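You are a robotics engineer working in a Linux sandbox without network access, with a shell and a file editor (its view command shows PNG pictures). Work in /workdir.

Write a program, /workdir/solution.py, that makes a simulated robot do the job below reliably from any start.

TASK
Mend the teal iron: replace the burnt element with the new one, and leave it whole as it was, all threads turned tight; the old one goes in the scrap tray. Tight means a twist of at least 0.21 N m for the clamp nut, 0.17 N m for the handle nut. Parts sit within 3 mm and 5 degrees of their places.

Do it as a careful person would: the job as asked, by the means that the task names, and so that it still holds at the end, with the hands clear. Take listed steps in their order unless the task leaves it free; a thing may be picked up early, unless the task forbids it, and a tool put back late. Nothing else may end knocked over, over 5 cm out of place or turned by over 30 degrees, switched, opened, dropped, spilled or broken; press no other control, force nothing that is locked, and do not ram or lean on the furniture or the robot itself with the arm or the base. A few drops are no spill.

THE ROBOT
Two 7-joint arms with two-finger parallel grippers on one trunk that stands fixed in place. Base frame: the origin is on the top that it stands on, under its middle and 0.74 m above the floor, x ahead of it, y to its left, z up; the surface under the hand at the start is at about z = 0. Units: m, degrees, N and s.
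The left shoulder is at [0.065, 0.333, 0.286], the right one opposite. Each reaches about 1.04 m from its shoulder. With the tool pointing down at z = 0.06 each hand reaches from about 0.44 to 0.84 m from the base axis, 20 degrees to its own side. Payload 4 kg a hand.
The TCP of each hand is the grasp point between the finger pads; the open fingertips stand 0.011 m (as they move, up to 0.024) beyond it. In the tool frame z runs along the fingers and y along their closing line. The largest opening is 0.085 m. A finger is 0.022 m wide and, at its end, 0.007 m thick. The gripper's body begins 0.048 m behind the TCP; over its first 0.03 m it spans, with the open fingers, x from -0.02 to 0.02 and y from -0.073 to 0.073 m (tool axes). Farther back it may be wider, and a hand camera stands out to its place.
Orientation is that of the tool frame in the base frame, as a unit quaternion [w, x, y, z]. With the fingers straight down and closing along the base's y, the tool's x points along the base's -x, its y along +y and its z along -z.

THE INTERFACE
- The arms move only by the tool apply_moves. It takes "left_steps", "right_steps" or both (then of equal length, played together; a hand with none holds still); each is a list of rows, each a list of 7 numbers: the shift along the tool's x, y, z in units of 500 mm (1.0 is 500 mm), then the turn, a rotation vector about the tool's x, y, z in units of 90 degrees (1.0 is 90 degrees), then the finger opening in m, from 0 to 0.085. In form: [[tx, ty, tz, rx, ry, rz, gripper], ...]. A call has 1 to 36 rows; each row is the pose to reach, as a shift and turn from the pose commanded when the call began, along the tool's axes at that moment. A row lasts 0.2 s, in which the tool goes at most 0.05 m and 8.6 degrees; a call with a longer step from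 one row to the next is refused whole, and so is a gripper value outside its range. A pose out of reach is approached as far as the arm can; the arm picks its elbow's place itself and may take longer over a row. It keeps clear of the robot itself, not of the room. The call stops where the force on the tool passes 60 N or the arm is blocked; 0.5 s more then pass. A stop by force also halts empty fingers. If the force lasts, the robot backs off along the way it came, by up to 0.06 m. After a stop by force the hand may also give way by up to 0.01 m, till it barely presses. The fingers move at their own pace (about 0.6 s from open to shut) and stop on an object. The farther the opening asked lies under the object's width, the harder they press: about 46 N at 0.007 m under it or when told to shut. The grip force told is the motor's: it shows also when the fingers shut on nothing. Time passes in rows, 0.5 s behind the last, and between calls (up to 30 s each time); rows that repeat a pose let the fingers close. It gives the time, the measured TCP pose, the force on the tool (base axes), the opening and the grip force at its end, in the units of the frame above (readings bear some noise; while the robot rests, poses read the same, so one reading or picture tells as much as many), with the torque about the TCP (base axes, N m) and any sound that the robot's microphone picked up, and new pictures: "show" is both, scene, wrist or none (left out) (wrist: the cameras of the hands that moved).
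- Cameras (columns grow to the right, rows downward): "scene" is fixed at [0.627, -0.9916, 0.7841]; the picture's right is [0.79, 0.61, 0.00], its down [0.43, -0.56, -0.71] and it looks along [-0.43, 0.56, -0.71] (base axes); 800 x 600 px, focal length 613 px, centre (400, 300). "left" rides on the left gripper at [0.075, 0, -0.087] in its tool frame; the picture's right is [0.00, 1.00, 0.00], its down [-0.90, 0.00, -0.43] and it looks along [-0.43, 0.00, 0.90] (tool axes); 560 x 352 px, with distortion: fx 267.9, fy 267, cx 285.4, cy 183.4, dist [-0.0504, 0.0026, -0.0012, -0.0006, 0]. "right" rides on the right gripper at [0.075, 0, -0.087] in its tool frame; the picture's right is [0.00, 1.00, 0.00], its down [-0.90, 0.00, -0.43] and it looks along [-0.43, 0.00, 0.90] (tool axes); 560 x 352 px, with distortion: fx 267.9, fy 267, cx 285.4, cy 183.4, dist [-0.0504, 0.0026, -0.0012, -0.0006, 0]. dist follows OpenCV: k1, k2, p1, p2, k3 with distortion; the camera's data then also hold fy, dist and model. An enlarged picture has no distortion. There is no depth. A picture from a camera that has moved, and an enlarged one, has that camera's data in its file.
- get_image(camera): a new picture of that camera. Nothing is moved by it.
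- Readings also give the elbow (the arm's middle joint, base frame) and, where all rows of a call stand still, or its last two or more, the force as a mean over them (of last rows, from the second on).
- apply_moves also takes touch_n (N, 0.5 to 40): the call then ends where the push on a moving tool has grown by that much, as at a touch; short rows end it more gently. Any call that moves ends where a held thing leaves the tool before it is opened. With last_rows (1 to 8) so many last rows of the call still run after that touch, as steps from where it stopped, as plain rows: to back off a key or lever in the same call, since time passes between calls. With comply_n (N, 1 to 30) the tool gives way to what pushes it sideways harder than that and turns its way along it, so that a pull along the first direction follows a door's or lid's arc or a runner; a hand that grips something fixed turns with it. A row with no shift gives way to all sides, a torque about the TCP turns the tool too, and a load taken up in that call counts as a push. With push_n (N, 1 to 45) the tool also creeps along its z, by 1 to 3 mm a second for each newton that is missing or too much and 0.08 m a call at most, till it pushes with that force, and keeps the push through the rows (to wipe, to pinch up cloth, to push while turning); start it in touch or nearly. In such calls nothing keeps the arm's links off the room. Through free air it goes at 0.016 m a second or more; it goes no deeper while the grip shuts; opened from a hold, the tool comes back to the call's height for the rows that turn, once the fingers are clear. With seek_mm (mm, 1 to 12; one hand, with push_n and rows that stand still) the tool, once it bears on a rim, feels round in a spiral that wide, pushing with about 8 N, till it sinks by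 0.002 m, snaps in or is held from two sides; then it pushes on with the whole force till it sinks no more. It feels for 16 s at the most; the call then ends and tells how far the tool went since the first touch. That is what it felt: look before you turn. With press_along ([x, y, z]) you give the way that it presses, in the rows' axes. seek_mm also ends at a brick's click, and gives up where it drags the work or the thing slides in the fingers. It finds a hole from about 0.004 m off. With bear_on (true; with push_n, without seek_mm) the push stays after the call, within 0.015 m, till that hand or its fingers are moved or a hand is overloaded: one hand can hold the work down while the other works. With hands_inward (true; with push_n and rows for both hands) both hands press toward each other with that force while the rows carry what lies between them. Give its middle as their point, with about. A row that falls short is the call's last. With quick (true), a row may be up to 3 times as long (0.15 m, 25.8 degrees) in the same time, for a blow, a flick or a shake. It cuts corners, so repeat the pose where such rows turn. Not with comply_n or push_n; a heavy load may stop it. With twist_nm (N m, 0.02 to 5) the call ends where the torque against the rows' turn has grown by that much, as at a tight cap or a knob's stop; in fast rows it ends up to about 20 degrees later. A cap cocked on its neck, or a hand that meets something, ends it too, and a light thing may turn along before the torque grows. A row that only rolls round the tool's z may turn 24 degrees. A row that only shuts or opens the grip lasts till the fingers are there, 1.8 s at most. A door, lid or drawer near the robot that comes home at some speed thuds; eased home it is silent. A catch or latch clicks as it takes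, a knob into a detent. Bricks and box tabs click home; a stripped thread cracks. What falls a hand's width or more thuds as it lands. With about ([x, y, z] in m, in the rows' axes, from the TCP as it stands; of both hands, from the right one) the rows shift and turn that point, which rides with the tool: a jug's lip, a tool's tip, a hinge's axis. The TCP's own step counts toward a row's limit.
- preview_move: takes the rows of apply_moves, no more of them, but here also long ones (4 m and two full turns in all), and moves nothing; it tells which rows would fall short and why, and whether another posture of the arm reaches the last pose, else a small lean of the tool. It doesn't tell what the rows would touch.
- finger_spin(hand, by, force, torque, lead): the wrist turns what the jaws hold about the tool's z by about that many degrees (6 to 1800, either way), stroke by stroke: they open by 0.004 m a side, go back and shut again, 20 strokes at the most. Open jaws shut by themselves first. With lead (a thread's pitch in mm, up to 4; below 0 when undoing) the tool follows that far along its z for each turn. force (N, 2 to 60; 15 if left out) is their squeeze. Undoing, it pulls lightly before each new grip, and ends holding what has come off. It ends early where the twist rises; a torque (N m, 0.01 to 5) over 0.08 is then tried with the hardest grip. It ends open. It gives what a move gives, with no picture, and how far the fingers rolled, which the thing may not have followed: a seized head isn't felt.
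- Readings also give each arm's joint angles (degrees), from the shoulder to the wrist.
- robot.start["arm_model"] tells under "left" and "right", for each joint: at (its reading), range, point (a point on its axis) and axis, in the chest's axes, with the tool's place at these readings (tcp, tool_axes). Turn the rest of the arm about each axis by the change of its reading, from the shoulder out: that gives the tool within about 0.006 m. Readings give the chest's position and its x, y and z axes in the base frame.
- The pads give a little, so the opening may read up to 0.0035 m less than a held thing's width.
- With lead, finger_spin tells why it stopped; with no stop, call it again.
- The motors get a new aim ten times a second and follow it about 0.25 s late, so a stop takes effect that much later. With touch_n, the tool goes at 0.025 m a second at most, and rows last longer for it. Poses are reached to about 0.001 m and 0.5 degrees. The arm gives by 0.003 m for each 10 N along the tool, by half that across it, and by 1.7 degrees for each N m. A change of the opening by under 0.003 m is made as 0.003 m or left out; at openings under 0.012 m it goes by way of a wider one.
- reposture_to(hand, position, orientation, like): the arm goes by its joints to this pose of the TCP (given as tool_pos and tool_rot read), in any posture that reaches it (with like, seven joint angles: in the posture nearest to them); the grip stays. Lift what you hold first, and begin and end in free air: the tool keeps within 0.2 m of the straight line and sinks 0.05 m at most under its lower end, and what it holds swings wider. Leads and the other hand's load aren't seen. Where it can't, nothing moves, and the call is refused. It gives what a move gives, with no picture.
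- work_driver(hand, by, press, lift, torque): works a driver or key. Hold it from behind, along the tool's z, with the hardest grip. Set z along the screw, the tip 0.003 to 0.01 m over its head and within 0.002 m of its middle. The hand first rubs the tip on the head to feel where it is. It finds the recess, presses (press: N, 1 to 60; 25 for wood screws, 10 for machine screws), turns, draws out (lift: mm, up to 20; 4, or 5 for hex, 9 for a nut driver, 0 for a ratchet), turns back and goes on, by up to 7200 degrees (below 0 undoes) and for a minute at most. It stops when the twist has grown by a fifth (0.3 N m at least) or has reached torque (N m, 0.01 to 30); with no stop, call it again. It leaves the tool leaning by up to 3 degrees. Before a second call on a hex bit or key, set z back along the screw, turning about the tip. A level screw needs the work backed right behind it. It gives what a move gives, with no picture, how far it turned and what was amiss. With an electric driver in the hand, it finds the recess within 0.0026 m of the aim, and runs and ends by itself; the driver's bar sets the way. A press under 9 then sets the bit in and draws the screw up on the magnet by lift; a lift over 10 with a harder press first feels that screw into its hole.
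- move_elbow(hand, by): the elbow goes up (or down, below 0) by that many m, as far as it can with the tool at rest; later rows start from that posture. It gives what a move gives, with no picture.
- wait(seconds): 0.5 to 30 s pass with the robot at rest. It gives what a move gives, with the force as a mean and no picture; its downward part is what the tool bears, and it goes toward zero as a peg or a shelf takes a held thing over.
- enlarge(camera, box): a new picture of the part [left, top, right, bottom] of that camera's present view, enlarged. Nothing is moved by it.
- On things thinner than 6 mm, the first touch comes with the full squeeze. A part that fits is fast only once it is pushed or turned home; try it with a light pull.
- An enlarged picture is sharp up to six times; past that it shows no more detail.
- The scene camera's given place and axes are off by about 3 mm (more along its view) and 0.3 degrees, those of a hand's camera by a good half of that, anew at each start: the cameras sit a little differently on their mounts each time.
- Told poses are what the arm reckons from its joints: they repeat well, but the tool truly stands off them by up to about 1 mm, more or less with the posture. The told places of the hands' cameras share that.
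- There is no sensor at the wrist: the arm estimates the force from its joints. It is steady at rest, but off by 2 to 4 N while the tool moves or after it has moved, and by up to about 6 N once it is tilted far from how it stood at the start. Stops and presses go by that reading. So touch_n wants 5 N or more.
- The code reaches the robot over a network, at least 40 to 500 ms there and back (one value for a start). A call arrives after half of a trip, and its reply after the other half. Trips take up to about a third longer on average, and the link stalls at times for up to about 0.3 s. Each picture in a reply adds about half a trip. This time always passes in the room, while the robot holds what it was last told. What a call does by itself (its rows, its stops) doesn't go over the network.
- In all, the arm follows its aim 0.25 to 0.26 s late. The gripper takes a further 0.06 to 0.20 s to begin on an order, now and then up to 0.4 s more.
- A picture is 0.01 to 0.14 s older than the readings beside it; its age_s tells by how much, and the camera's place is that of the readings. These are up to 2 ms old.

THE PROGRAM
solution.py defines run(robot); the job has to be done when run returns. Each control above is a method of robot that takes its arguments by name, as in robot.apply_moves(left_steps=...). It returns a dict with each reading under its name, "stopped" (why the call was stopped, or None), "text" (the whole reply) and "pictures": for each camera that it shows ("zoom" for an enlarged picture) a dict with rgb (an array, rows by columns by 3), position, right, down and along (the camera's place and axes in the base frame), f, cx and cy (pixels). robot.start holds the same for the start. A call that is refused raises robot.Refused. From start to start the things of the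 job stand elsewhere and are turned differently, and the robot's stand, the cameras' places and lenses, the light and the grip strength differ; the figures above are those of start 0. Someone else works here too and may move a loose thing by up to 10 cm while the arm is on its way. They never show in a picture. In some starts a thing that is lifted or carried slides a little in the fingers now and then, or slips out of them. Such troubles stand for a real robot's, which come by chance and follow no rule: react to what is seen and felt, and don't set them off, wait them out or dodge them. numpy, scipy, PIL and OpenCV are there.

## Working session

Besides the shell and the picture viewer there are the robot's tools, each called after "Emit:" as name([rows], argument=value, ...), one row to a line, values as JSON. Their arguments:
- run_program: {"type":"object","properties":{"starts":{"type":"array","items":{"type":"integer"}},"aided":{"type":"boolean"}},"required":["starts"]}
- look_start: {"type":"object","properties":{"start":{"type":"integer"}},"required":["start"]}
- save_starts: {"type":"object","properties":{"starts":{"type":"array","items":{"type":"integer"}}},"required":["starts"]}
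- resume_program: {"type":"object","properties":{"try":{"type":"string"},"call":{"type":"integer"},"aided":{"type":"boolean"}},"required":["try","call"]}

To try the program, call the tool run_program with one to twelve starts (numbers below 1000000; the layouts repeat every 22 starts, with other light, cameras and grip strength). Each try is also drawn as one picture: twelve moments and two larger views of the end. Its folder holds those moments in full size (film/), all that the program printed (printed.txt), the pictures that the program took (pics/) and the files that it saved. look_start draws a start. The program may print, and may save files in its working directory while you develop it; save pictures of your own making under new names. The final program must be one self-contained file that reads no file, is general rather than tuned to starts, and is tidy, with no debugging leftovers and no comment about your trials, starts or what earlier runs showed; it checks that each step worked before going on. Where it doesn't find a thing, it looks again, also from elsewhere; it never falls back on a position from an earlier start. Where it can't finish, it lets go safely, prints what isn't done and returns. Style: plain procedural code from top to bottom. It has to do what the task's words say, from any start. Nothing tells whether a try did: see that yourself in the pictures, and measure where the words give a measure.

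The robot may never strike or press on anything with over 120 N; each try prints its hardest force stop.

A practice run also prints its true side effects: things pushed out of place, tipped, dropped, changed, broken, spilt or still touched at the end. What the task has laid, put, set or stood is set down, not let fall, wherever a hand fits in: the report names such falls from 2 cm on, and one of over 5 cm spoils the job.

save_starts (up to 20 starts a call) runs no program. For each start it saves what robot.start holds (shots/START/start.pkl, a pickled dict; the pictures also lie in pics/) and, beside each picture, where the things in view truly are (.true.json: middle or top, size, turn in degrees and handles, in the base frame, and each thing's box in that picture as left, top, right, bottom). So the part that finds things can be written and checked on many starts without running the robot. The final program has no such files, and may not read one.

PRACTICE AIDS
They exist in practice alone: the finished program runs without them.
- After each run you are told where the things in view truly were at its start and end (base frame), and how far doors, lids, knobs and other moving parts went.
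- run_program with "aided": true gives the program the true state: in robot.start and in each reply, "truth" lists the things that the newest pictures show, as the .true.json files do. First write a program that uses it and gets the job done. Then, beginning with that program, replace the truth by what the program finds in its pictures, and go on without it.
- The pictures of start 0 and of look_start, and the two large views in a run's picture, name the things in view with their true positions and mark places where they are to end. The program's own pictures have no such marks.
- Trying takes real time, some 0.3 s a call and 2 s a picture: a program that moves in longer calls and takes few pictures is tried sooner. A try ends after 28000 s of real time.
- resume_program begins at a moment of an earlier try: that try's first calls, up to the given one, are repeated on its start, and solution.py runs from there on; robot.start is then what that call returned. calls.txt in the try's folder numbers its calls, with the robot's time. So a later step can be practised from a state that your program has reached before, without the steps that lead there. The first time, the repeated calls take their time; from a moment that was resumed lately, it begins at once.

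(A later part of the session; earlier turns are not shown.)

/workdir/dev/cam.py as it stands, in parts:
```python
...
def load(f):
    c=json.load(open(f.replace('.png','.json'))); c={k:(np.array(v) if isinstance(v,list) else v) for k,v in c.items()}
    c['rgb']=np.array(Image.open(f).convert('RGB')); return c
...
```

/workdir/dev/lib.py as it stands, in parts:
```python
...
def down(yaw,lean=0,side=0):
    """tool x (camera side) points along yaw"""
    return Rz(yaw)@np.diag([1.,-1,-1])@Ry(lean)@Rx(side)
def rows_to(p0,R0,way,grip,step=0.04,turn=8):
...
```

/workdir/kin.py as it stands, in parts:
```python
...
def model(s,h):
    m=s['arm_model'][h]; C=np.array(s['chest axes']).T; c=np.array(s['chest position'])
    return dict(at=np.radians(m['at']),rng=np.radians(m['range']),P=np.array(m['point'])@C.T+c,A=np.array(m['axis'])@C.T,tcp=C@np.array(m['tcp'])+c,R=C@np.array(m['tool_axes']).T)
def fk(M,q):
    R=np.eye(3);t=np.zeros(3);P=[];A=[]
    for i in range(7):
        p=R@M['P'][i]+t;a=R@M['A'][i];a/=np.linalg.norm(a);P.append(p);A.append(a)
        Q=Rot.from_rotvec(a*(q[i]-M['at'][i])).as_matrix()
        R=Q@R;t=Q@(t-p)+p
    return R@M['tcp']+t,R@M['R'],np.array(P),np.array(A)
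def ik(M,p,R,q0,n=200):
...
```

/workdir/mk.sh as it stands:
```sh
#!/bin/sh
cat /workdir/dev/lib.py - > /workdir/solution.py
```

View /workdir/pics/m.png

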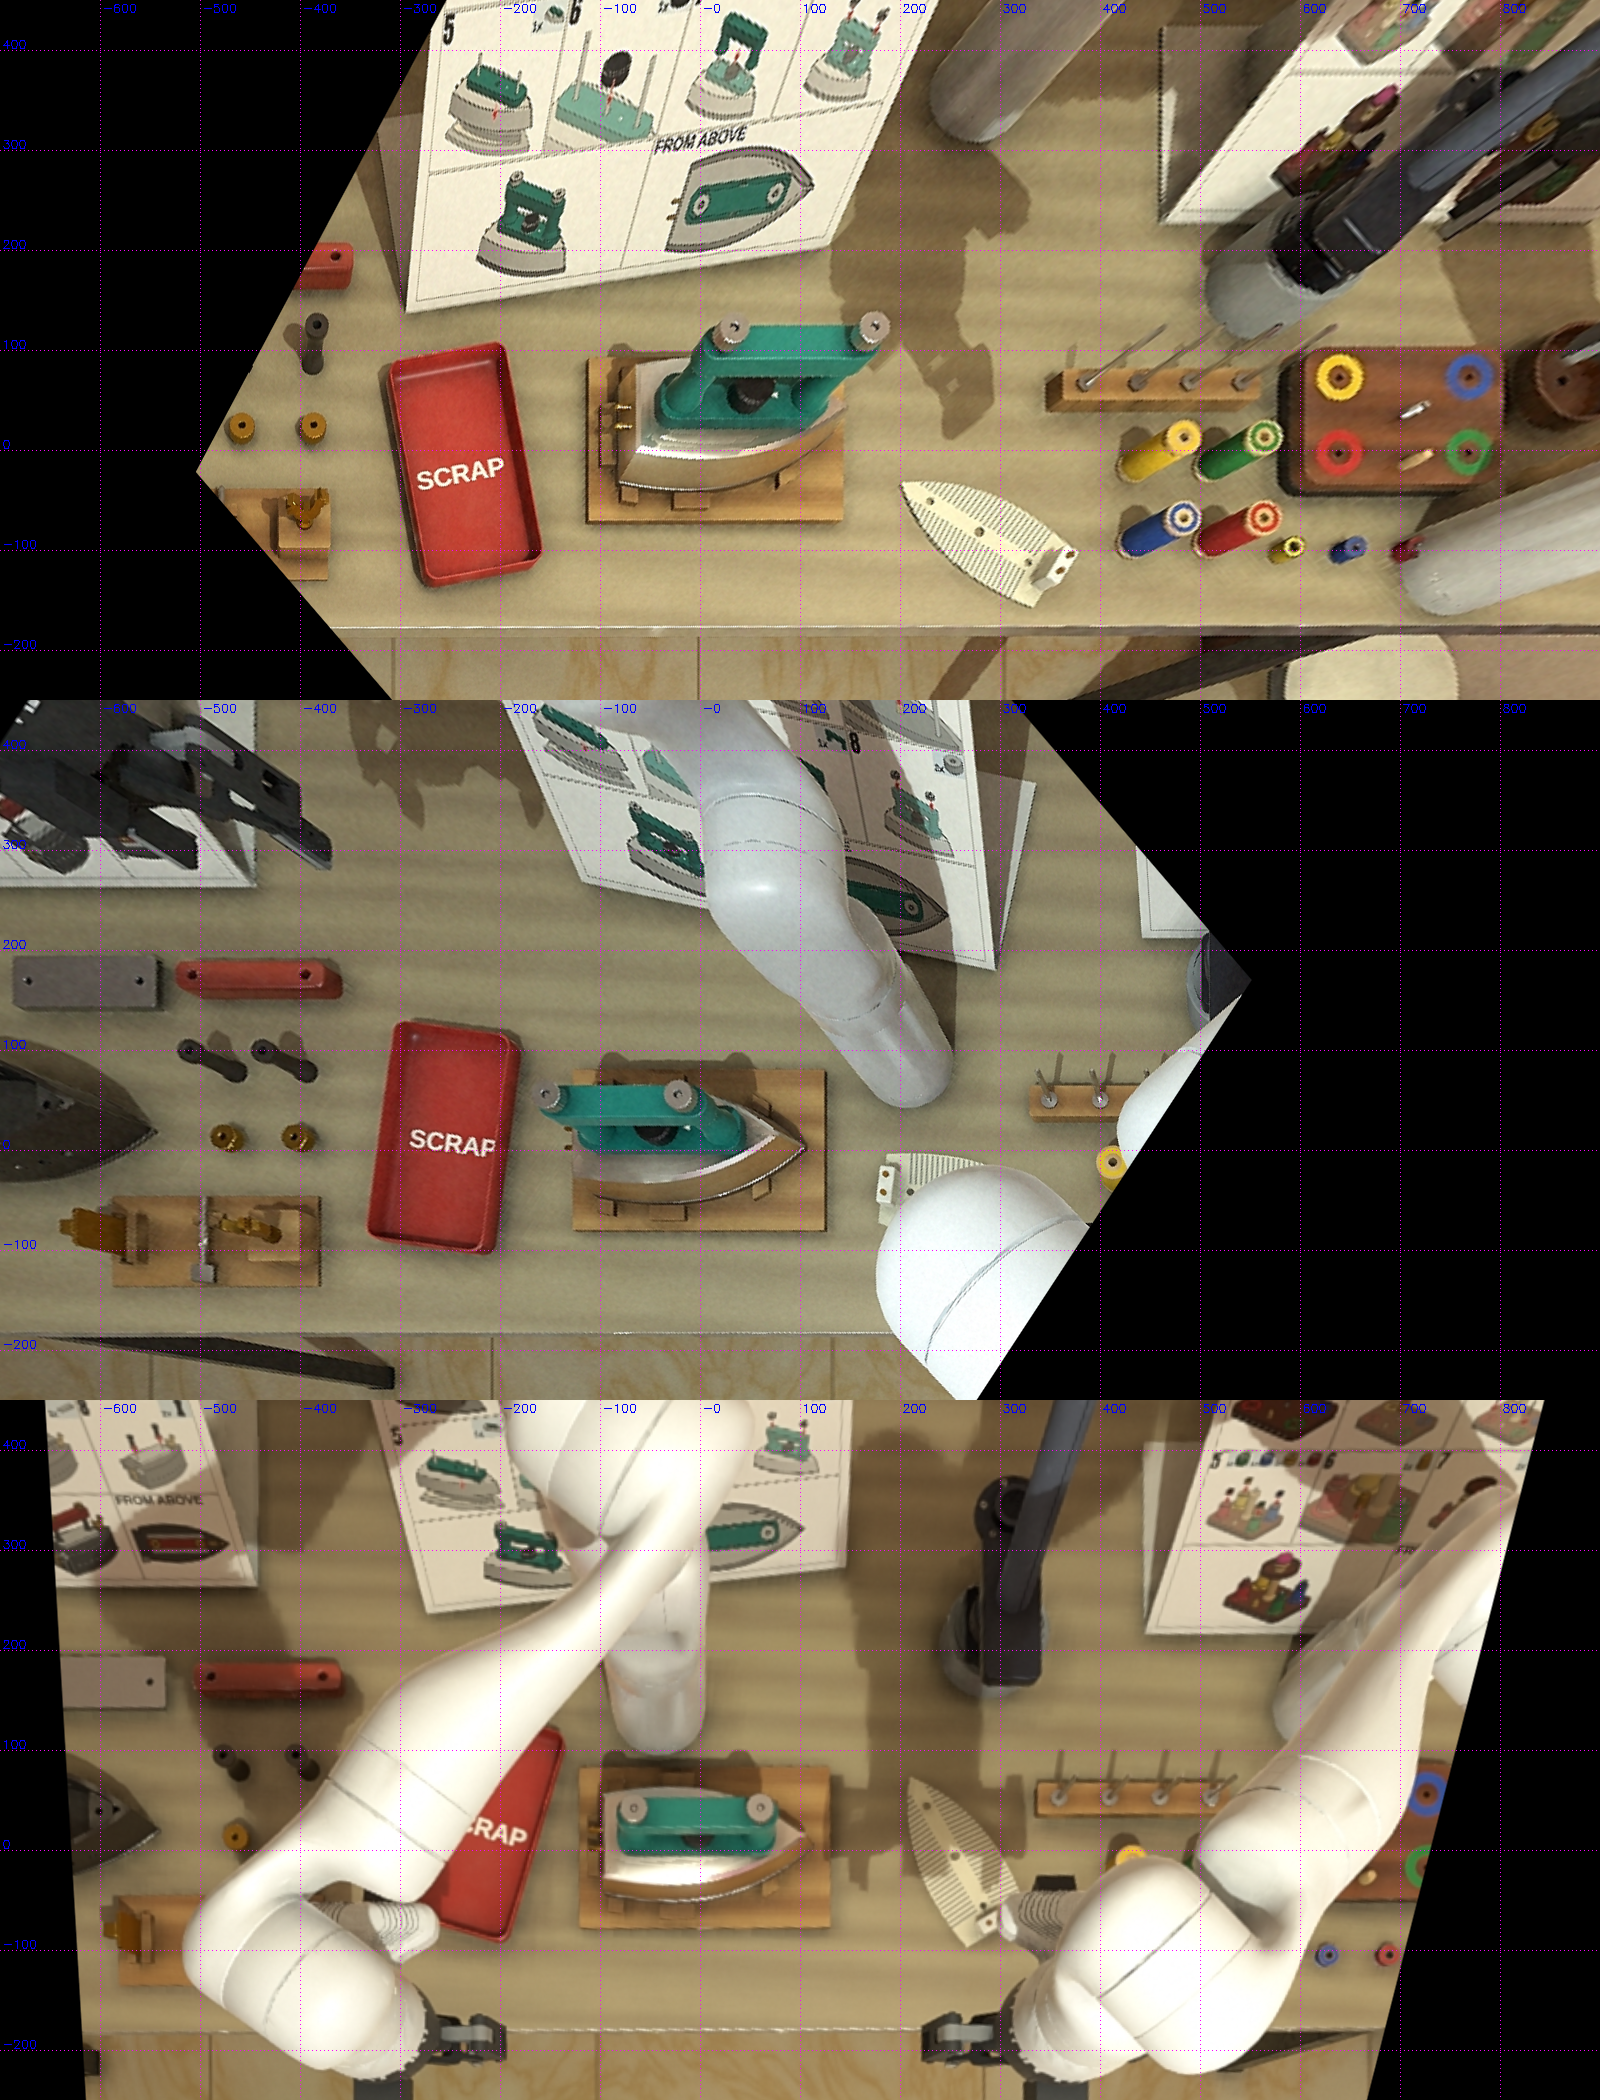

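```bash
cd /workdir; cat > dev/emu.py <<'E'
import sys; sys.path.insert(0,'/workdir'); sys.path.insert(0,'/workdir/dev')
from kin import *
from lib import down, rows_to
s=pickle.load(open('/workdir/shots/3/start.pkl','rb'));M=model(s,'right')
def emu(q,p,R,n=30):
    q=np.radians(q);p0,R0=fk(M,q)[:2]
    for a,b in rows_to(p0,R0,[(np.array(p),R)],0,0.01,2): q,e=ik(M,a,b,q)
    return np.round(np.degrees(q),1)
print(emu(s['right_joint angles'],[0.5187,-0.2782,0.239],down(180,25)),[21.0,45.7,35.8,61.5,-20.4,104.7,-169.4])
print(emu([21.0,45.7,35.8,61.5,-20.4,104.7,-169.4],[0.5293,-0.317,0.1905],down(180)),[26.5,31.1,38.8,93.3,-21.5,63.0,-162.0])
print(emu([25.4,34.5,37.1,96.9,-24.2,56.8,-159.7],[0.5295,-0.3174,0.1471],down(359.9)),[-4.5,31.8,-8.9,95.4,5.9,53.3,-6.7])
print(emu([-4.5,31.8,-8.9,95.4,5.9,53.3,-6.7],[0.5295,-0.3174,0.1471],down(178)),[-30.8,43.5,-54.7,94.2,38.9,63.4,145.3])
print(emu([-31.2,38.6,-54.1,92.1,33.8,65.7,150.2],[0.6107,-0.2357,0.039],down(135)),[-7.6,55.2,-33.1,80.2,33.8,54.7,101.3])
print(emu([-34.1,50.3,-85.9,104.0,51.4,77.8,170.8],[0.5713,-0.1951,0.0394],down(135)),[-10.7,57.6,-47.4,87.0,47.8,57.3,84.8])
print(emu([-31.5,35.6,-61.5,95.9,33.3,68.7,97.0],[0.357,-0.2769,0.2111],down(135)),[-49.5,20.5,-75.1,118.1,23.8,58.5,97.7])
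print(emu([-62.7,40.0,-121.4,126.6,33.3,79.3,62.2],[0.5102,-0.2979,0.1986],down(135,25)),[-38.5,68.7,-90.1,75.4,44.6,98.1,94.3])
E
python3 dev/emu.py
```

```text
[  20.9   45.4   35.6   61.9  -20.4  104.2 -169.3] [21.0, 45.7, 35.8, 61.5, -20.4, 104.7, -169.4]
[  26.4   31.2   38.6   93.2  -21.2   63.2 -162.2] [26.5, 31.1, 38.8, 93.3, -21.5, 63.0, -162.0]
[ -5.5  31.9 -10.3  95.4   6.8  53.3  -7.5] [-4.5, 31.8, -8.9, 95.4, 5.9, 53.3, -6.7]
[-31.1  43.7 -55.2  94.4  39.4  63.4 142.7] [-30.8, 43.5, -54.7, 94.2, 38.9, 63.4, 145.3]
[ -7.8  55.1 -33.   80.4  33.4  54.3 101.4] [-7.6, 55.2, -33.1, 80.2, 33.8, 54.7, 101.3]
[-11.4  58.1 -48.8  87.2  49.   57.8  83.8] [-10.7, 57.6, -47.4, 87.0, 47.8, 57.3, 84.8]
[-49.3  20.4 -74.5 117.9  23.2  58.6  98.2] [-49.5, 20.5, -75.1, 118.1, 23.8, 58.5, 97.7]
[-38.8  68.7 -89.9  75.5  44.3  97.8  94.5] [-38.5, 68.7, -90.1, 75.4, 44.6, 98.1, 94.3]
```

```bash
cd /workdir; cat > dev/lib.py <<'E'
import numpy as np, pickle, time, json
from scipy.spatial.transform import Rotation as Rot
np.set_printoptions(precision=4,suppress=True,linewidth=200)
S={}; Z=np.array([0,0,1.])
def log(*a):
    with open('log.txt','a') as f: print(*a,file=f)
def init(robot):
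    S['robot']=robot; S['r']=dict(robot.start); S['grip']={}; S['cmd']={}; S['n']=0; S['truth']={}
    for h in ('left','right'):
        S['grip'][h]=min(0.085,robot.start[h+'_gripper_width']) if robot.start[h+'_grasp_force']<3 else 0.0
        S['cmd'][h]=pose(h)
def call(name,quiet=False,**k):
    try: r=getattr(S['robot'],name)(**k)
    except S['robot'].Refused as e:
        log('REFUSED',name,e); return None
    S['r'].update(r); S['n']+=1
    if not quiet and name not in('enlarge','get_image'):
        ks={a:b for a,b in k.items() if 'steps' not in a}
        h=k.get('hand') or ('left' if 'left_steps' in k else 'right')
        extra=[l for l in r['text'].split('\n') if not l.startswith(("left_","right_","time","chest","left joints","right joints","stop"))]
        R=S['r']
        log(f"{S['n']} [{R['time']:.1f}] {h[0]} {name[:6]} {ks or ''} p{R[h+'_tool_pos']} F{R[h+'_wrist_force']} T{R[h+'_ft_torque']} w{R[h+'_gripper_width']} g{R[h+'_grasp_force']} q{[round(x) for x in R[h+'_joint angles']]} {(r['stopped'] or '')[:110]} {extra or ''}")
        if r['stopped'] or name!='apply_moves' and name!='wait' or 'push_n' in k or 'out of reach' in r['text']: S['cmd'][h]=pose(h)
    return r
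def pose(h):
    w,x,y,z=S['r'][h+'_tool_rot']
    return np.array(S['r'][h+'_tool_pos']),Rot.from_quat([x,y,z,w]).as_matrix()
def Rz(a): return Rot.from_euler('z',a,degrees=True).as_matrix()
def Ry(a): return Rot.from_euler('y',a,degrees=True).as_matrix()
def Rx(a): return Rot.from_euler('x',a,degrees=True).as_matrix()
def down(yaw,lean=0,side=0):
    return Rz(yaw)@np.diag([1.,-1,-1])@Ry(lean)@Rx(side)
def rows_to(p0,R0,way,grip,step=0.04,turn=8):
    rows=[];pa,Ra=p0,R0
    for p,R in way:
        rv=Rot.from_matrix(Ra.T@R).as_rotvec()
        n=int(max(1,np.ceil(np.linalg.norm(p-pa)/step),np.ceil(np.degrees(np.linalg.norm(rv))/turn)))
        for i in range(1,n+1):
            rows.append((pa+(p-pa)*i/n,Ra@Rot.from_rotvec(rv*i/n).as_matrix()))
        pa,Ra=p,R
    return rows
def play(h,rows,**k):
    while rows:
        p0,R0=S['cmd'][h]; part=rows[:36]; rows=rows[36:]
        steps=[[*map(float,R0.T@(p-p0)/0.5),*map(float,np.degrees(Rot.from_matrix(R0.T@R).as_rotvec())/90),float(g)] for p,R,g in part]
        S['cmd'][h]=part[-1][:2]; S['grip'][h]=part[-1][2]
        r=call('apply_moves',**{h+'_steps':steps},**k)
        if r is None: S['cmd'][h]=p0,R0
        if r is None or r['stopped']: return r
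    return r
def go(h,*way,grip=None,step=0.04,turn=8,hold=0,**k):
    if grip is not None: S['grip'][h]=grip
    rows=rows_to(*S['cmd'][h],[(np.array(p,float),R) for p,R in way],grip,step,turn); rows+=[rows[-1]]*hold
    return play(h,[(p,R,S['grip'][h]) for p,R in rows],**k)
def shift(h,d,**k):
    p,R=S['cmd'][h]; return go(h,(p+np.array(d),R),**k)
def grip(h,g,n=1,**k):
    return play(h,[(*S['cmd'][h],g)]*n,**k)
def truth(names=(),cam='scene'):
    r=call('get_image',camera=cam)
    T=[t for t in r.get('truth',[]) if 'centre' in t]
    for t in T:
        if any(n in t['name'] for n in names): log('   truth',*t.values())
    return T
def campose(h):
    p,R=pose(h)
    return p+R@np.array([0.075,0,-0.087]),R@np.array([[0,1,0],[-0.903,0,-0.43],[-0.43,0,0.903]]).T
def zoom(cam,P,half):
    if cam=='scene':
        c=S.get('scene')
        if c is None: c=S['scene']=call('get_image',camera='scene')['pictures']['scene']
        o=c['position'];A=np.array([c['right'],c['down'],c['along']]).T;f,cx,cy=c['f'],c['cx'],c['cy'];W,H=800,600
    else:
        o,A=campose(cam);f,cx,cy=268,283,180;W,H=560,352
    v=A.T@(np.array(P)-o);u=cx+f*v[0]/v[2];w=cy+f*v[1]/v[2]
    hw=min(W/2,max(W/12,f*half/v[2]));hh=hw*H/W
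    u=np.clip(u,hw,W-hw);w=np.clip(w,hh,H-hh)
    return call('enlarge',camera=cam,box=[int(u-hw),int(w-hh),int(u+hw),int(w+hh)])
def view(h,P,yaw,dist,lean=0,**k):
    R=down(yaw,lean); al=R@np.array([-0.43,0,0.903])
    return go(h,(np.array(P)-al*dist-R@np.array([0.075,0,-0.087]),R),**k)
def frame(c,yaw):
    c=np.array([*c[:2],0.]); u=Rz(yaw)[:,0]; v=Rz(yaw)[:,1]
    return lambda a,b,z:c+a*u+b*v+z*Z
def yaw_of(h):
    R=S['cmd'][h][1]; return np.degrees(np.arctan2(R[1,0],R[0,0]))
def roll(p,a,b,g,dz=0,per=23.5):
    n=int(np.ceil(abs(b-a)/per)); return [(p+Z*dz*i/n,down(a+(b-a)*i/n),g) for i in range(1,n+1)]
def lower(h,z,**k):
    p,R=S['cmd'][h]
    if p[2]>z+0.008: go(h,((p[0],p[1],z+0.008),R))
    return go(h,((p[0],p[1],z-0.006),R),touch_n=6,step=0.002,**k)
E
./mk.sh <<'E'
def undo(h,P,a,b,w,turns,shut):
    """strokes from yaw a to yaw b"""
    done=0
    play(h,roll(P,yaw_of(h),a,w))
    while True:
        p=P+Z*0.001*done/360
        play(h,[(p,down(a),w),(p,down(a),shut)]+roll(p,a,b,shut))
        done+=abs(b-a)
        if done>turns*360:
            shift(h,(0,0,0.003),hold=2,grip=0)
            truth(['handle nut','clamp'])
            log('done',done)
            if S['r'][h+'_wrist_force'][2]>-4 or done>9*360: return
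            shift(h,(0,0,-0.003))
        play(h,[(p,down(b),w)]+roll(p,b,a,w))
def run(robot):
    init(robot); h='right'
    F=frame((0.4893,-0.2775),135)
    for k,u in enumerate((-0.057,0.057)):
        go(h,(F(u,0,0.19),down(200 if k==0 else 135)),grip=0.036)
        go(h,(F(u,0,0.1465),S['cmd'][h][1]))
        # yaw 135 -> q7 ~ -110 ; growing yaw raises q7
        y=yaw_of(h)%360
        play(h,roll(F(u,0,0.1465),y,140,0.036))
        undo(h,F(u,0,0.1465),140,420,0.036,4.5,0.02 if k else 0)
        shift(h,(0,0,0.02))
        p=S['cmd'][h][0]; play(h,roll(p,420,135,0))
        go(h,(F(0.05+0.05*k,-0.13,0.17),down(135)),step=0.03)
        lower(h,0.0265); grip(h,0.036); shift(h,(0,0,0.16))
    go(h,(F(0,0,0.19),down(135)),(F(0,0,0.122),down(135)),grip=0.045)
    grip(h,0); shift(h,(0,0,0.08),step=0.015,show='wrist')
    go(h,(F(-0.06,-0.13,0.2),down(135)),step=0.03); lower(h,0.06); grip(h,0.05); shift(h,(0,0,0.14))
    truth(['handle'])
    go(h,(F(0,0,0.2),down(135)),(F(0,0,0.087),down(135)))
    R=down(135,-45); p=F(0.04,0,0.062)-R[:,2]*0.024+Z*0.009
    go('left',(p-R[:,2]*0.15,R),grip=0.018)
    go('left',(p-R[:,2]*0.03+Z*0.005,R),(p+Z*0.005,R),step=0.02)
    go('left',(p-Z*0.01,R),touch_n=8,step=0.002)
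    zoom('scene',F(0,0,0.12),0.13)
    shift('left',(0,0,-0.003),hold=2)
    grip(h,0)
    for i in range(12):
        shift(h,(0,0,0.003),hold=2)
        log('    left F',S['r']['left_wrist_force'],S['r']['left_tool_pos'])
        if i>1 and S['r']['right_wrist_force'][2]>-4: break
    truth(['hood','knob','sole'])
    zoom('scene',F(0,0,0.08),0.05)
    go('left',(p+Z*0.01,R),(p-R[:,2]*0.2+Z*0.01,R))
    shift(h,(0,0,0.03)); zoom('scene',F(0,0,0.08),0.05); zoom(h,F(0,0,0.07),0.03)
E
```

```text
(no output)
```

Emit:
run_program(starts=[4,5,7], aided=true)

```text
start 4: the program ran to its end; ended at 82 s after 95 calls; force stops 2, the hardest at 93 N; side effects: none; picture: runs/010_start4/film.png
truly, at the start (base frame, m): new element middle [0.348, -0.031, 0.012], turned -67.0 degrees; iron hood middle [0.486, -0.275, 0.039], turned 135.0 degrees; iron handle middle [0.489, -0.278, 0.091], turned 135.0 degrees; heat knob middle [0.489, -0.278, 0.069], turned 135.0 degrees; handle nut middle [0.529, -0.318, 0.127], turned 135.0 degrees; handle nut middle [0.449, -0.238, 0.127], turned 135.0 degrees; scrap tray top [0.703, -0.429, 0.004], turned 126.0 degrees; leaflet middle [0.277, -0.542, 0.133], turned 147.0 degrees; reel pin middle [0.205, -0.057, 0.044], turned -45.0 degrees; soleplate middle [0.481, -0.27, 0.07], turned 135.0 degrees; reel pin middle [0.169, -0.022, 0.044], turned -45.0 degrees; blue reel middle [0.261, 0.091, 0.021], turned -45.0 degrees; yellow reel middle [0.208, 0.038, 0.021], turned -45.0 degrees; reel pin middle [0.134, 0.014, 0.044], turned -45.0 degrees
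truly, at the end (base frame, m): new element middle [0.348, -0.031, 0.012], turned -67.0 degrees; iron hood middle [0.499, -0.278, 0.044], turned 137.0 degrees; iron handle middle [0.499, -0.281, 0.096], turned 137.0 degrees; heat knob middle [0.5, -0.281, 0.075], turned 137.0 degrees; handle nut middle [0.539, -0.319, 0.135], turned 138.0 degrees; handle nut middle [0.455, -0.242, 0.129], turned 137.0 degrees; scrap tray top [0.703, -0.429, 0.004], turned 126.0 degrees; soleplate middle [0.492, -0.273, 0.075], turned 137.0 degrees; reel pin middle [0.205, -0.057, 0.044], turned -45.0 degrees; scrap tray middle [0.703, -0.429, 0.011], turned 126.0 degrees; reel pin middle [0.169, -0.022, 0.044], turned -45.0 degrees; yellow reel middle [0.208, 0.038, 0.021], turned -45.0 degrees; blue reel middle [0.261, 0.091, 0.021], turned -45.0 degrees; reel pin middle [0.134, 0.014, 0.044], turned -45.0 degrees; leaflet middle [0.277, -0.542, 0.133], turned 147.0 degrees; green reel middle [0.155, 0.091, 0.021], turned -45.0 degrees

start 5: the program crashed; ended at 7 s after 3 calls; force stops 0; side effects: none; picture: runs/010_start5/film.png
truly, at the start (base frame, m): new element middle [0.403, -0.09, 0.012], turned -117.0 degrees; iron hood middle [0.486, -0.275, 0.039], turned 135.0 degrees; iron handle middle [0.489, -0.278, 0.091], turned 135.0 degrees; heat knob middle [0.489, -0.278, 0.069], turned 135.0 degrees; handle nut middle [0.529, -0.318, 0.127], turned 135.0 degrees; handle nut middle [0.449, -0.238, 0.127], turned 135.0 degrees; scrap tray top [0.691, -0.436, 0.004], turned 155.0 degrees; leaflet middle [0.352, -0.528, 0.133], turned 133.0 degrees; soleplate middle [0.481, -0.27, 0.07], turned 135.0 degrees; blue reel middle [0.261, 0.091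, 0.021], turned -45.0 degrees; reel pin middle [0.205, -0.057, 0.044], turned -45.0 degrees; yellow reel middle [0.208, 0.038, 0.021], turned -45.0 degrees; scrap tray middle [0.691, -0.436, 0.011], turned 155.0 degrees
truly, at the end (base frame, m): new element middle [0.403, -0.09, 0.012], turned -117.0 degrees; iron hood middle [0.486, -0.275, 0.039], turned 135.0 degrees; iron handle middle [0.489, -0.278, 0.091], turned 135.0 degrees; heat knob middle [0.489, -0.278, 0.069], turned 135.0 degrees; handle nut middle [0.529, -0.318, 0.127], turned 135.0 degrees; handle nut middle [0.449, -0.238, 0.127], turned 135.0 degrees; scrap tray top [0.691, -0.436, 0.004], turned 155.0 degrees; soleplate middle [0.481, -0.27, 0.07], turned 135.0 degrees; scrap tray middle [0.691, -0.436, 0.011], turned 155.0 degrees; leaflet middle [0.352, -0.528, 0.133], turned 133.0 degrees; brass nut middle [0.756, -0.559, 0.007], turned -45.0 degrees; grip pillar middle [0.706, -0.609, 0.023], turned -45.0 degrees; cockerel latch middle [0.834, -0.496, 0.037], turned 135.0 degrees; blue reel middle [0.261, 0.091, 0.021], turned -45.0 degrees; wooden grip middle [0.671, -0.694, 0.012], turned 135.0 degrees; brass nut middle [0.805, -0.609, 0.007], turned -45.0 degrees
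Traceback (most recent call last):
  File "solution.py", line 117, in run
    undo(h,F(u,0,0.1465),140,420,0.036,4.5,0.02 if k else 0)
    ~~~~^^^^^^^^^^^^^^^^^^^^^^^^^^^^^^^^^^^^^^^^^^^^^^^^^^^^
  File "solution.py", line 96, in undo
    play(h,roll(P,yaw_of(h),a,w))
    ~~~~^^^^^^^^^^^^^^^^^^^^^^^^^
  File "solution.py", line 50, in play
    return r
           ^
UnboundLocalError: cannot access local variable 'r' where it is not associated with a value

start 7: the program crashed; ended at 6 s after 3 calls; force stops 0; side effects: none; picture: runs/010_start7/film.png
truly, at the start (base frame, m): new element middle [0.352, -0.055, 0.012], turned -35.0 degrees; iron hood middle [0.487, -0.274, 0.039], turned 135.0 degrees; iron handle middle [0.489, -0.277, 0.091], turned 135.0 degrees; heat knob middle [0.489, -0.277, 0.069], turned 135.0 degrees; handle nut middle [0.53, -0.317, 0.127], turned 135.0 degrees; handle nut middle [0.449, -0.237, 0.127], turned 135.0 degrees; scrap tray top [0.631, -0.418, 0.004], turned 129.0 degrees; leaflet middle [0.303, -0.512, 0.133], turned 146.0 degrees; scrap tray middle [0.631, -0.418, 0.011], turned 129.0 degrees; soleplate middle [0.481, -0.269, 0.07], turned 135.0 degrees; grip pillar middle [0.707, -0.608, 0.023], turned -45.0 degrees; wooden grip middle [0.672, -0.693, 0.012], turned 135.0 degrees; brass nut middle [0.757, -0.558, 0.007], turned -45.0 degrees; blue reel middle [0.262, 0.092, 0.021], turned -45.0 degrees; reel pin middle [0.205, -0.056, 0.044], turned -45.0 degrees; grip pillar middle [0.757, -0.657, 0.023], turned -45.0 degrees
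truly, at the end (base frame, m): new element middle [0.352, -0.055, 0.012], turned -35.0 degrees; iron hood middle [0.487, -0.274, 0.039], turned 135.0 degrees; iron handle middle [0.489, -0.277, 0.091], turned 135.0 degrees; heat knob middle [0.489, -0.277, 0.069], turned 135.0 degrees; handle nut middle [0.53, -0.317, 0.127], turned 135.0 degrees; handle nut middle [0.449, -0.237, 0.127], turned 135.0 degrees; scrap tray top [0.631, -0.418, 0.004], turned 129.0 degrees; soleplate middle [0.481, -0.269, 0.07], turned 135.0 degrees; scrap tray middle [0.631, -0.418, 0.011], turned 129.0 degrees; leaflet middle [0.303, -0.512, 0.133], turned 146.0 degrees; brass nut middle [0.757, -0.558, 0.007], turned -45.0 degrees; grip pillar middle [0.707, -0.608, 0.023], turned -45.0 degrees; cockerel latch middle [0.835, -0.495, 0.037], turned 135.0 degrees; wooden grip middle [0.672, -0.693, 0.012], turned 135.0 degrees; brass nut middle [0.806, -0.608, 0.007], turned -45.0 degrees; grip pillar middle [0.757, -0.657, 0.023], turned -45.0 degrees
Traceback (most recent call last):
  File "solution.py", line 117, in run
    undo(h,F(u,0,0.1465),140,420,0.036,4.5,0.02 if k else 0)
    ~~~~^^^^^^^^^^^^^^^^^^^^^^^^^^^^^^^^^^^^^^^^^^^^^^^^^^^^
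  File "solution.py", line 96, in undo
    play(h,roll(P,yaw_of(h),a,w))
    ~~~~^^^^^^^^^^^^^^^^^^^^^^^^^
  File "solution.py", line 50, in play
    return r
           ^
UnboundLocalError: cannot access local variable 'r' where it is not associated with a value
```

```bash
cd /workdir; ls runs/010_start4; cut -c1-260 runs/010_start4/log.txt
```

```text
calls.txt
film
film.png
log.txt
pics
printed.txt
solution.py
1 [3.0] r apply_  p[0.5299, -0.3189, 0.1905] F[0.4, -0.1, -0.7] T[0.09, 0.05, 0.14] w0.0364 g0.0 q[10, 28, 14, 92, -7, 60, -154]  
2 [4.9] r apply_  p[0.5293, -0.3176, 0.1469] F[0.9, -1.0, 1.4] T[0.1, 0.03, 0.28] w0.0364 g0.1 q[10, 31, 13, 96, -9, 54, -153]  
3 [6.8] r apply_  p[0.5296, -0.318, 0.1463] F[1.8, 0.2, -1.0] T[0.11, 0.23, 0.12] w0.0364 g0.1 q[36, 41, 57, 97, -38, 64, -175]  ['right hand out of reach, approached as far as the arm can: row 3 (row 3: the arm would meet the other arm; short by 0.0 m and 12.
4 [7.8] r apply_  p[0.5296, -0.3181, 0.1465] F[1.9, 0.2, -0.9] T[0.08, 0.22, 0.11] w0.0364 g0.0 q[36, 41, 57, 97, -38, 64, -175]  ['right hand out of reach, approached as far as the arm can: row 1 (row 1: the arm would meet the other arm; short by 0.0 m and 12
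5 [8.8] r apply_  p[0.5296, -0.3181, 0.1464] F[1.8, 0.2, -0.9] T[0.09, 0.23, 0.12] w0.0364 g0.0 q[36, 41, 57, 97, -38, 64, -175]  ['right hand out of reach, approached as far as the arm can: row 1 (row 1: the arm would meet the other arm; short by 0.0 m and 12
REFUSED apply_moves row 1 steps farther than a row can; nothing moved
6 [10.0] r apply_  p[0.5296, -0.3181, 0.1464] F[1.8, 0.3, -1.0] T[0.09, 0.21, 0.1] w0.0364 g0.0 q[36, 41, 57, 97, -38, 64, -175]  ['right hand out of reach, approached as far as the arm can: row 1 (row 1: the arm would meet the other arm; short by 0.001 m and 
REFUSED apply_moves row 1 steps farther than a row can; nothing moved
7 [11.2] r apply_  p[0.5296, -0.3181, 0.1464] F[1.9, 0.3, -0.9] T[0.09, 0.21, 0.13] w0.0364 g0.1 q[36, 41, 57, 97, -38, 64, -175]  ['right hand out of reach, approached as far as the arm can: row 1 (row 1: the arm would meet the other arm; short by 0.002 m and
REFUSED apply_moves row 1 steps farther than a row can; nothing moved
REFUSED apply_moves row 1 steps farther than a row can; nothing moved
REFUSED apply_moves row 1 steps farther than a row can; nothing moved
REFUSED apply_moves row 1 steps farther than a row can; nothing moved
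REFUSED apply_moves row 1 steps farther than a row can; nothing moved
REFUSED apply_moves row 1 steps farther than a row can; nothing moved
8 [14.8] r apply_  p[0.5292, -0.3179, 0.1479] F[1.3, 0.6, -4.0] T[0.0, 0.36, 0.12] w0.0244 g44.7 q[36, 41, 57, 97, -38, 64, -175]  
   truth handle nut [0.53, -0.318, 0.127] [0.025, 0.025, 0.014] 135.0 0 [0.12, 0.134]
   truth handle nut [0.449, -0.238, 0.127] [0.025, 0.025, 0.014] 135.0 0 [0.12, 0.134]
done 1680
10 [16.2] r apply_  p[0.5294, -0.3179, 0.1479] F[1.8, 0.5, -0.9] T[0.03, 0.33, -0.02] w0.0244 g45.0 q[36, 41, 57, 97, -38, 64, -175]  
REFUSED apply_moves row 1 steps farther than a row can; nothing moved
REFUSED apply_moves row 1 steps farther than a row can; nothing moved
11 [18.1] r apply_  p[0.5293, -0.3179, 0.148] F[3.0, 0.2, -7.6] T[-0.05, 0.29, 0.01] w0.0244 g44.7 q[36, 41, 57, 97, -38, 64, -175]  
   truth handle nut [0.53, -0.318, 0.127] [0.025, 0.025, 0.014] 135.0 0 [0.12, 0.134]
   truth handle nut [0.449, -0.237, 0.127] [0.025, 0.025, 0.014] 135.0 0 [0.12, 0.134]
done 1960
13 [19.4] r apply_  p[0.5295, -0.3179, 0.1479] F[0.7, 1.2, -0.8] T[-0.21, 0.29, 0.07] w0.0244 g44.7 q[36, 41, 57, 97, -38, 64, -175]  
REFUSED apply_moves row 1 steps farther than a row can; nothing moved
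REFUSED apply_moves row 1 steps farther than a row can; nothing moved
14 [21.3] r apply_  p[0.5293, -0.3179, 0.148] F[2.8, 0.3, -7.8] T[-0.06, 0.28, 0.0] w0.0244 g44.5 q[36, 41, 57, 97, -38, 64, -175]  
   truth handle nut [0.53, -0.318, 0.127] [0.025, 0.025, 0.014] 135.0 0 [0.12, 0.134]
   truth handle nut [0.449, -0.237, 0.127] [0.025, 0.025, 0.014] 135.0 0 [0.12, 0.134]
done 2240
16 [22.7] r apply_  p[0.5295, -0.3178, 0.1479] F[0.3, 1.0, -1.1] T[-0.17, 0.31, 0.01] w0.0244 g44.8 q[36, 41, 57, 97, -38, 64, -175]  
REFUSED apply_moves row 1 steps farther than a row can; nothing moved
REFUSED apply_moves row 1 steps farther than a row can; nothing moved
17 [24.6] r apply_  p[0.5293, -0.3178, 0.148] F[2.4, 0.5, -8.9] T[-0.1, 0.23, 0.03] w0.0244 g44.2 q[36, 41, 57, 97, -38, 64, -175]  
   truth handle nut [0.53, -0.318, 0.127] [0.025, 0.025, 0.014] 135.0 0 [0.12, 0.134]
   truth handle nut [0.449, -0.237, 0.127] [0.025, 0.025, 0.014] 135.0 0 [0.12, 0.134]
done 2520
19 [26.7] r apply_  p[0.5295, -0.3177, 0.1479] F[1.1, 1.0, 0.7] T[0.04, 0.37, -0.01] w0.0244 g44.2 q[36, 41, 57, 97, -38, 64, -175]  
REFUSED apply_moves row 1 steps farther than a row can; nothing moved
REFUSED apply_moves row 1 steps farther than a row can; nothing moved
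20 [29.3] r apply_  p[0.5295, -0.3178, 0.1479] F[3.2, 0.4, -1.1] T[0.06, 0.28, 0.05] w0.0244 g44.7 q[36, 41, 57, 97, -38, 64, -175]  
   truth handle nut [0.53, -0.318, 0.127] [0.025, 0.025, 0.014] 135.0 0 [0.12, 0.134]
   truth handle nut [0.449, -0.237, 0.127] [0.025, 0.025, 0.014] 135.0 0 [0.12, 0.134]
done 2800
22 [30.8] r apply_  p[0.5291, -0.3179, 0.1683] F[0.7, -0.3, -13.0] T[0.06, 0.12, 0.07] w0.0244 g44.5 q[38, 40, 61, 95, -38, 68, -175]  
REFUSED apply_moves row 1 steps farther than a row can; nothing moved
23 [32.8] r apply_  p[0.5299, -0.3179, 0.1696] F[2.2, -1.0, -8.8] T[0.13, 0.27, 0.06] w0.0239 g44.9 q[38, 40, 61, 95, -38, 68, -175]  ['right hand out of reach, approached as far as the arm can: row 1 (row 1: the arm would meet the other arm; short by 0.028 m 
24 [34.1] r apply_  p[0.5388, -0.3174, 0.153] F[1.0, -0.3, -4.5] T[0.21, 0.15, 0.35] w0.0239 g44.9 q[36, 41, 58, 96, -39, 64, -175] stopped in row 3 (right hand): the force on the tool passed its limit at 93 N (the readings are from after the 
25 [35.3] r apply_ {'touch_n': 6} p[0.5394, -0.3184, 0.1529] F[1.3, -0.3, -9.0] T[-0.14, -0.12, 0.08] w0.0239 g44.8 q[38, 43, 62, 96, -42, 66, -173] stopped in row 2 (right hand): the force on the tool changed by as much as was asked (forearm on the other arm 
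26 [36.5] r apply_  p[0.5397, -0.3182, 0.1533] F[0.6, -0.4, -1.8] T[0.07, 0.04, 0.12] w0.0359 g0.1 q[38, 42, 61, 96, -41, 65, -173]  
27 [38.0] r apply_  p[0.5391, -0.3177, 0.3129] F[2.1, -0.4, -0.3] T[0.08, 0.35, 0.04] w0.0359 g0.1 q[43, 40, 82, 79, -40, 93, -175]  
28 [39.0] r apply_  p[0.5319, -0.3104, 0.3026] F[1.8, -0.2, 0.8] T[0.14, 0.14, 0.23] w0.0359 g0.1 q[46, 41, 84, 82, -41, 92, -175]  ['right hand out of reach, approached as far as the arm can: row 1 (row 1: the arm would meet the other arm; short by 0.02 m and
29 [40.0] r apply_  p[0.527, -0.3063, 0.2939] F[1.4, -0.2, -0.1] T[0.19, 0.12, 0.19] w0.0359 g0.0 q[47, 41, 84, 84, -41, 90, -175]  ['right hand out of reach, approached as far as the arm can: row 1 (row 1: the arm would meet the other arm; short by 0.028 m an
REFUSED apply_moves row 1 steps farther than a row can; nothing moved
REFUSED apply_moves row 1 steps farther than a row can; nothing moved
REFUSED apply_moves row 1 steps farther than a row can; nothing moved
REFUSED apply_moves row 1 steps farther than a row can; nothing moved
REFUSED apply_moves row 1 steps farther than a row can; nothing moved
REFUSED apply_moves row 1 steps farther than a row can; nothing moved
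REFUSED apply_moves row 1 steps farther than a row can; nothing moved
REFUSED apply_moves row 1 steps farther than a row can; nothing moved
REFUSED apply_moves row 1 steps farther than a row can; nothing moved
REFUSED apply_moves row 1 steps farther than a row can; nothing moved
REFUSED apply_moves row 1 steps farther than a row can; nothing moved
REFUSED apply_moves row 1 steps farther than a row can; nothing moved
REFUSED apply_moves row 1 steps farther than a row can; nothing moved
30 [44.7] r apply_  p[0.527, -0.3063, 0.2969] F[1.5, -0.4, -1.2] T[0.19, 0.14, 0.07] w0.0 g36.0 q[47, 40, 84, 83, -41, 91, -175]  
   truth handle nut [0.539, -0.319, 0.135] [0.025, 0.025, 0.014] 137.0 4 [0.127, 0.143]
   truth handle nut [0.456, -0.241, 0.129] [0.025, 0.025, 0.014] 137.0 4 [0.121, 0.138]
done 1680
32 [46.1] r apply_  p[0.5269, -0.3068, 0.3168] F[0.7, 1.5, -1.6] T[-0.1, 0.09, 0.06] w0.0 g36.4 q[47, 41, 87, 80, -42, 94, -175]  
REFUSED apply_moves row 1 steps farther than a row can; nothing moved
33 [47.3] r apply_  p[0.5269, -0.307, 0.3167] F[0.7, 1.4, -1.4] T[-0.09, 0.1, 0.05] w0.0 g36.3 q[47, 41, 87, 80, -42, 94, -175]  ['right hand out of reach, approached as far as the arm can: row 1 (row 1: the arm would meet the other arm; short by 0.027 m and 2
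34 [48.2] r apply_  p[0.5275, -0.3071, 0.293] F[0.6, 0.1, 1.0] T[-0.04, 0.08, 0.26] w0.0 g36.5 q[47, 40, 84, 84, -41, 90, -175]  ['right hand out of reach, approached as far as the arm can: row 1 (row 1: the arm would meet the other arm; short by 0.012 m and 0
35 [49.5] r apply_ {'touch_n': 6} p[0.5273, -0.3069, 0.2913] F[1.2, -0.3, 0.1] T[0.06, 0.14, 0.11] w0.0 g35.8 q[47, 41, 84, 84, -41, 90, -175] stopped in row 3 (left hand): the arm was blocked (arm near the other arm); the commanded pose is now the meas 
36 [50.9] r apply_  p[0.5273, -0.3069, 0.2913] F[1.2, -0.4, 0.1] T[0.1, 0.14, 0.11] w0.0359 g0.1 q[47, 41, 84, 84, -41, 90, -175]  
37 [52.4] r apply_  p[0.5265, -0.3072, 0.3979] F[1.0, 1.1, -1.2] T[-0.16, 0.05, 0.04] w0.0359 g0.1 q[43, 41, 96, 66, -46, 110, -175]  ['right hand out of reach, approached as far as the arm can: row 4 (row 4: the arm would meet the other arm; short by 0.021 m 
38 [53.9] r apply_  p[0.5265, -0.3072, 0.3978] F[0.9, 1.1, -1.1] T[-0.14, 0.05, 0.06] w0.0447 g0.1 q[43, 41, 96, 66, -46, 110, -175]  ['right hand out of reach, approached as far as the arm can: row 1 (row 1: the arm would meet the other arm; short by 0.036 m 
39 [55.7] r apply_  p[0.5265, -0.3072, 0.3977] F[0.9, 1.0, -1.1] T[-0.13, 0.02, 0.05] w0.0 g36.6 q[43, 41, 96, 66, -46, 110, -175]  
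40 [56.7] r apply_ {'show': 'wrist'} p[0.5266, -0.3074, 0.3987] F[1.0, 0.9, -1.4] T[-0.1, 0.04, 0.03] w0.0 g36.2 q[43, 41, 96, 66, -46, 110, -175]  ['right hand out of reach, approached as far as the arm can: row 1 (row 1: the arm would meet the other arm; sho
41 [57.8] r apply_  p[0.5266, -0.3074, 0.3987] F[0.9, 0.9, -1.4] T[-0.09, 0.03, -0.01] w0.0 g36.0 q[43, 41, 96, 66, -46, 110, -175]  ['right hand out of reach, approached as far as the arm can: row 1 (row 1: the arm would meet the other arm; short by 0.029 m a
42 [60.4] r apply_  p[0.5345, -0.3071, 0.1653] F[0.2, 0.4, 4.8] T[0.01, 0.12, 0.14] w0.0 g36.3 q[40, 40, 62, 98, -40, 64, -176] stopped in row 9 (right hand): the force on the tool passed its limit at 70 N (the readings are from after the 
43 [61.8] r apply_ {'touch_n': 6} p[0.5346, -0.3075, 0.1655] F[0.8, -0.3, -0.3] T[0.03, 0.12, 0.18] w0.0 g35.7 q[41, 41, 64, 98, -42, 65, -174] stopped in row 3 (right hand): the force on the tool changed by as much as was asked; the commanded pose now l 
44 [63.1] r apply_  p[0.5338, -0.3075, 0.1655] F[1.3, -0.3, -2.0] T[0.15, 0.19, 0.13] w0.0504 g0.0 q[41, 41, 64, 98, -42, 65, -174]  
45 [64.7] r apply_  p[0.5342, -0.3073, 0.3055] F[1.8, -0.8, -1.3] T[0.18, 0.1, 0.06] w0.0504 g0.0 q[47, 40, 84, 82, -42, 90, -176]  
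   truth iron handle [0.499, -0.281, 0.096] [0.148, 0.029, 0.058] 137.0 4 [0.063, 0.129]
   truth handle nut [0.539, -0.319, 0.135] [0.025, 0.025, 0.014] 138.0 4 [0.127, 0.143]
   truth handle nut [0.455, -0.242, 0.129] [0.025, 0.025, 0.014] 137.0 4 [0.121, 0.138]
47 [66.1] r apply_  p[0.5324, -0.3065, 0.3] F[2.5, 0.5, -0.8] T[-0.06, 0.3, 0.17] w0.0504 g0.0 q[47, 40, 85, 83, -42, 90, -175]  ['right hand out of reach, approached as far as the arm can: row 1 (row 1: the arm would meet the other arm; short by 0.033 m and 4
48 [67.5] l apply_  p[0.3776, -0.0841, 0.3455] F[0.8, 0.4, 1.2] T[-0.05, -0.01, 0.05] w0.0179 g0.0 q[47, 21, -11, 76, 9, 72, 131]  ['left hand out of reach, approached as far as the arm can: row 3 (row 3: the arm would meet the other arm; short by 0.028 m and 
49 [68.4] l apply_  p[0.3779, -0.0839, 0.3456] F[0.7, 0.4, 1.2] T[-0.04, -0.01, 0.04] w0.0179 g0.2 q[47, 21, -11, 76, 9, 72, 131]  ['left hand out of reach, approached as far as the arm can: row 1 (row 1: the arm would meet the other arm; short by 0.02 m and 3
50 [71.7] l apply_ {'touch_n': 8} p[0.3785, -0.0859, 0.3417] F[-0.3, 0.5, 0.5] T[0.23, -0.14, 0.1] w0.0179 g0.1 q[80, 22, 38, 78, -12, 72, 148]  ['left hand out of reach, approached as far as the arm can: row 4 (row 4: the arm would meet the other arm; short b
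REFUSED apply_moves row 1 steps farther than a row can; nothing moved
53 [74.1] l apply_  p[0.3785, -0.0858, 0.3418] F[-0.4, 0.5, 0.4] T[0.23, -0.16, 0.09] w0.0179 g0.1 q[80, 22, 38, 78, -12, 72, 148]  
54 [75.5] r apply_  p[0.5325, -0.3066, 0.3001] F[2.4, 0.5, -0.8] T[-0.06, 0.25, 0.16] w0.0 g33.6 q[47, 40, 85, 83, -42, 90, -175]  
55 [76.4] r apply_  p[0.5325, -0.3066, 0.3001] F[2.4, 0.4, -0.8] T[-0.06, 0.24, 0.14] w0.0 g33.6 q[47, 40, 85, 83, -42, 90, -175]  ['right hand out of reach, approached as far as the arm can: row 1 (row 1: the arm would meet the other arm; short by 0.003 m and
    left F [-0.4, 0.6, 0.4] [0.3785, -0.0858, 0.3418]
56 [77.4] r apply_  p[0.5325, -0.3065, 0.3001] F[2.4, 0.4, -0.8] T[-0.04, 0.27, 0.15] w0.0 g33.6 q[47, 40, 85, 83, -42, 90, -175]  ['right hand out of reach, approached as far as the arm can: row 1 (row 1: the arm would meet the other arm; short by 0.003 m and
    left F [-0.4, 0.6, 0.4] [0.3785, -0.0858, 0.3418]
57 [78.3] r apply_  p[0.5325, -0.3066, 0.3001] F[2.4, 0.5, -0.9] T[-0.07, 0.24, 0.14] w0.0 g33.8 q[47, 40, 85, 83, -42, 90, -175]  ['right hand out of reach, approached as far as the arm can: row 1 (row 1: the arm would meet the other arm; short by 0.003 m and
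    left F [-0.4, 0.6, 0.4] [0.3785, -0.0858, 0.3418]
   truth iron hood [0.499, -0.278, 0.044] [0.22, 0.109, 0.046] 137.0 4 [0.014, 0.074]
   truth heat knob [0.5, -0.281, 0.075] [0.036, 0.036, 0.014] 137.0 4 [0.066, 0.083]
   truth soleplate [0.492, -0.273, 0.075] [0.209, 0.112, 0.124] 137.0 4 [0.006, 0.144]
60 [80.1] l apply_  p[0.3785, -0.0858, 0.3418] F[-0.3, 0.6, 0.3] T[0.19, -0.14, 0.07] w0.0179 g0.0 q[80, 22, 38, 78, -12, 72, 148]  ['left hand out of reach, approached as far as the arm can: row 1 (row 1: the arm would meet the other arm; short by 0.037 m and
61 [81.1] r apply_  p[0.5325, -0.3066, 0.3001] F[2.4, 0.5, -0.9] T[-0.05, 0.25, 0.16] w0.0 g33.1 q[47, 40, 85, 83, -42, 90, -175]  ['right hand out of reach, approached as far as the arm can: row 1 (row 1: the arm would meet the other arm; short by 0.03 m and 
```

```bash
cd /workdir; python3 - <<'E'
s=open('dev/lib.py').read()
s=s.replace("log('REFUSED',name,e); return None","log('REFUSED',name,e); raise")
s=s.replace("def play(h,rows,**k):\n","def play(h,rows,**k):\n    r=None\n")
s=s.replace("        if r is None: S['cmd'][h]=p0,R0\n","        if 'out of reach' in r['text'] or (r['stopped'] and not ('touch_n' in k or 'twist_nm' in k)): raise RuntimeError(r['text'][-300:])\n")
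open('dev/lib.py','w').write(s)
E
./mk.sh <<'E'
def undo(h,P,a,b,w,turns,shut):
    """strokes from yaw a to yaw b"""
    done=0
    while True:
        p=P+Z*0.001*done/360
        play(h,[(p,down(a),w),(p,down(a),shut)]+roll(p,a,b,shut))
        done+=abs(b-a)
        if done>turns*360:
            shift(h,(0,0,0.003),hold=2,grip=0)
            truth(['handle nut','clamp'])
            log('done',done)
            if S['r'][h+'_wrist_force'][2]>-4 or done>9*360: return
            shift(h,(0,0,-0.003))
        play(h,[(p,down(b),w)]+roll(p,b,a,w))
def run(robot):
    init(robot); h='right'
    go('left',((0.33,0.25,0.36),down(200)))
    F=frame((0.4893,-0.2775),135)
    for k,u in enumerate((-0.057,0.057)):
        go(h,(F(u,0,0.19),down(235)),grip=0.036)
        go(h,(F(u,0,0.1465),down(235)))
        undo(h,F(u,0,0.1465),235,515,0.036,4.5,0.02 if k else 0)
        shift(h,(0,0,0.02))
        p=S['cmd'][h][0]; play(h,roll(p,515,315,0))
        go(h,(F(0.05+0.05*k,-0.13,0.17),down(315)),step=0.03)
        lower(h,0.0265); grip(h,0.036); shift(h,(0,0,0.16))
    go(h,(F(0,0,0.19),down(315)),(F(0,0,0.122),down(315)),grip=0.045)
    grip(h,0); shift(h,(0,0,0.08),step=0.015,show='wrist')
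    go(h,(F(-0.06,-0.13,0.2),down(315)),step=0.03); lower(h,0.06); grip(h,0.05); shift(h,(0,0,0.14))
    truth(['handle'])
    go(h,(F(0,0,0.2),down(315)),(F(0,0,0.087),down(315)))
    R=down(135,-45); p=F(0.04,0,0.062)-R[:,2]*0.024+Z*0.009
    go('left',(p-R[:,2]*0.15,R),grip=0.018)
    go('left',(p-R[:,2]*0.03+Z*0.005,R),(p+Z*0.005,R),step=0.02)
    go('left',(p-Z*0.01,R),touch_n=8,step=0.002)
    zoom('scene',F(0,0,0.12),0.13)
    shift('left',(0,0,-0.003),hold=2)
    grip(h,0)
    for i in range(12):
        shift(h,(0,0,0.003),hold=2)
        log('    left F',S['r']['left_wrist_force'],S['r']['left_tool_pos'])
        if i>1 and S['r']['right_wrist_force'][2]>-4: break
    truth(['hood','knob','sole'])
    zoom('scene',F(0,0,0.08),0.05)
    go('left',(p+Z*0.01,R),(p-R[:,2]*0.2+Z*0.01,R))
    shift(h,(0,0,0.03)); zoom('scene',F(0,0,0.08),0.05); zoom(h,F(0,0,0.07),0.03)
E
```

```text
(no output)
```

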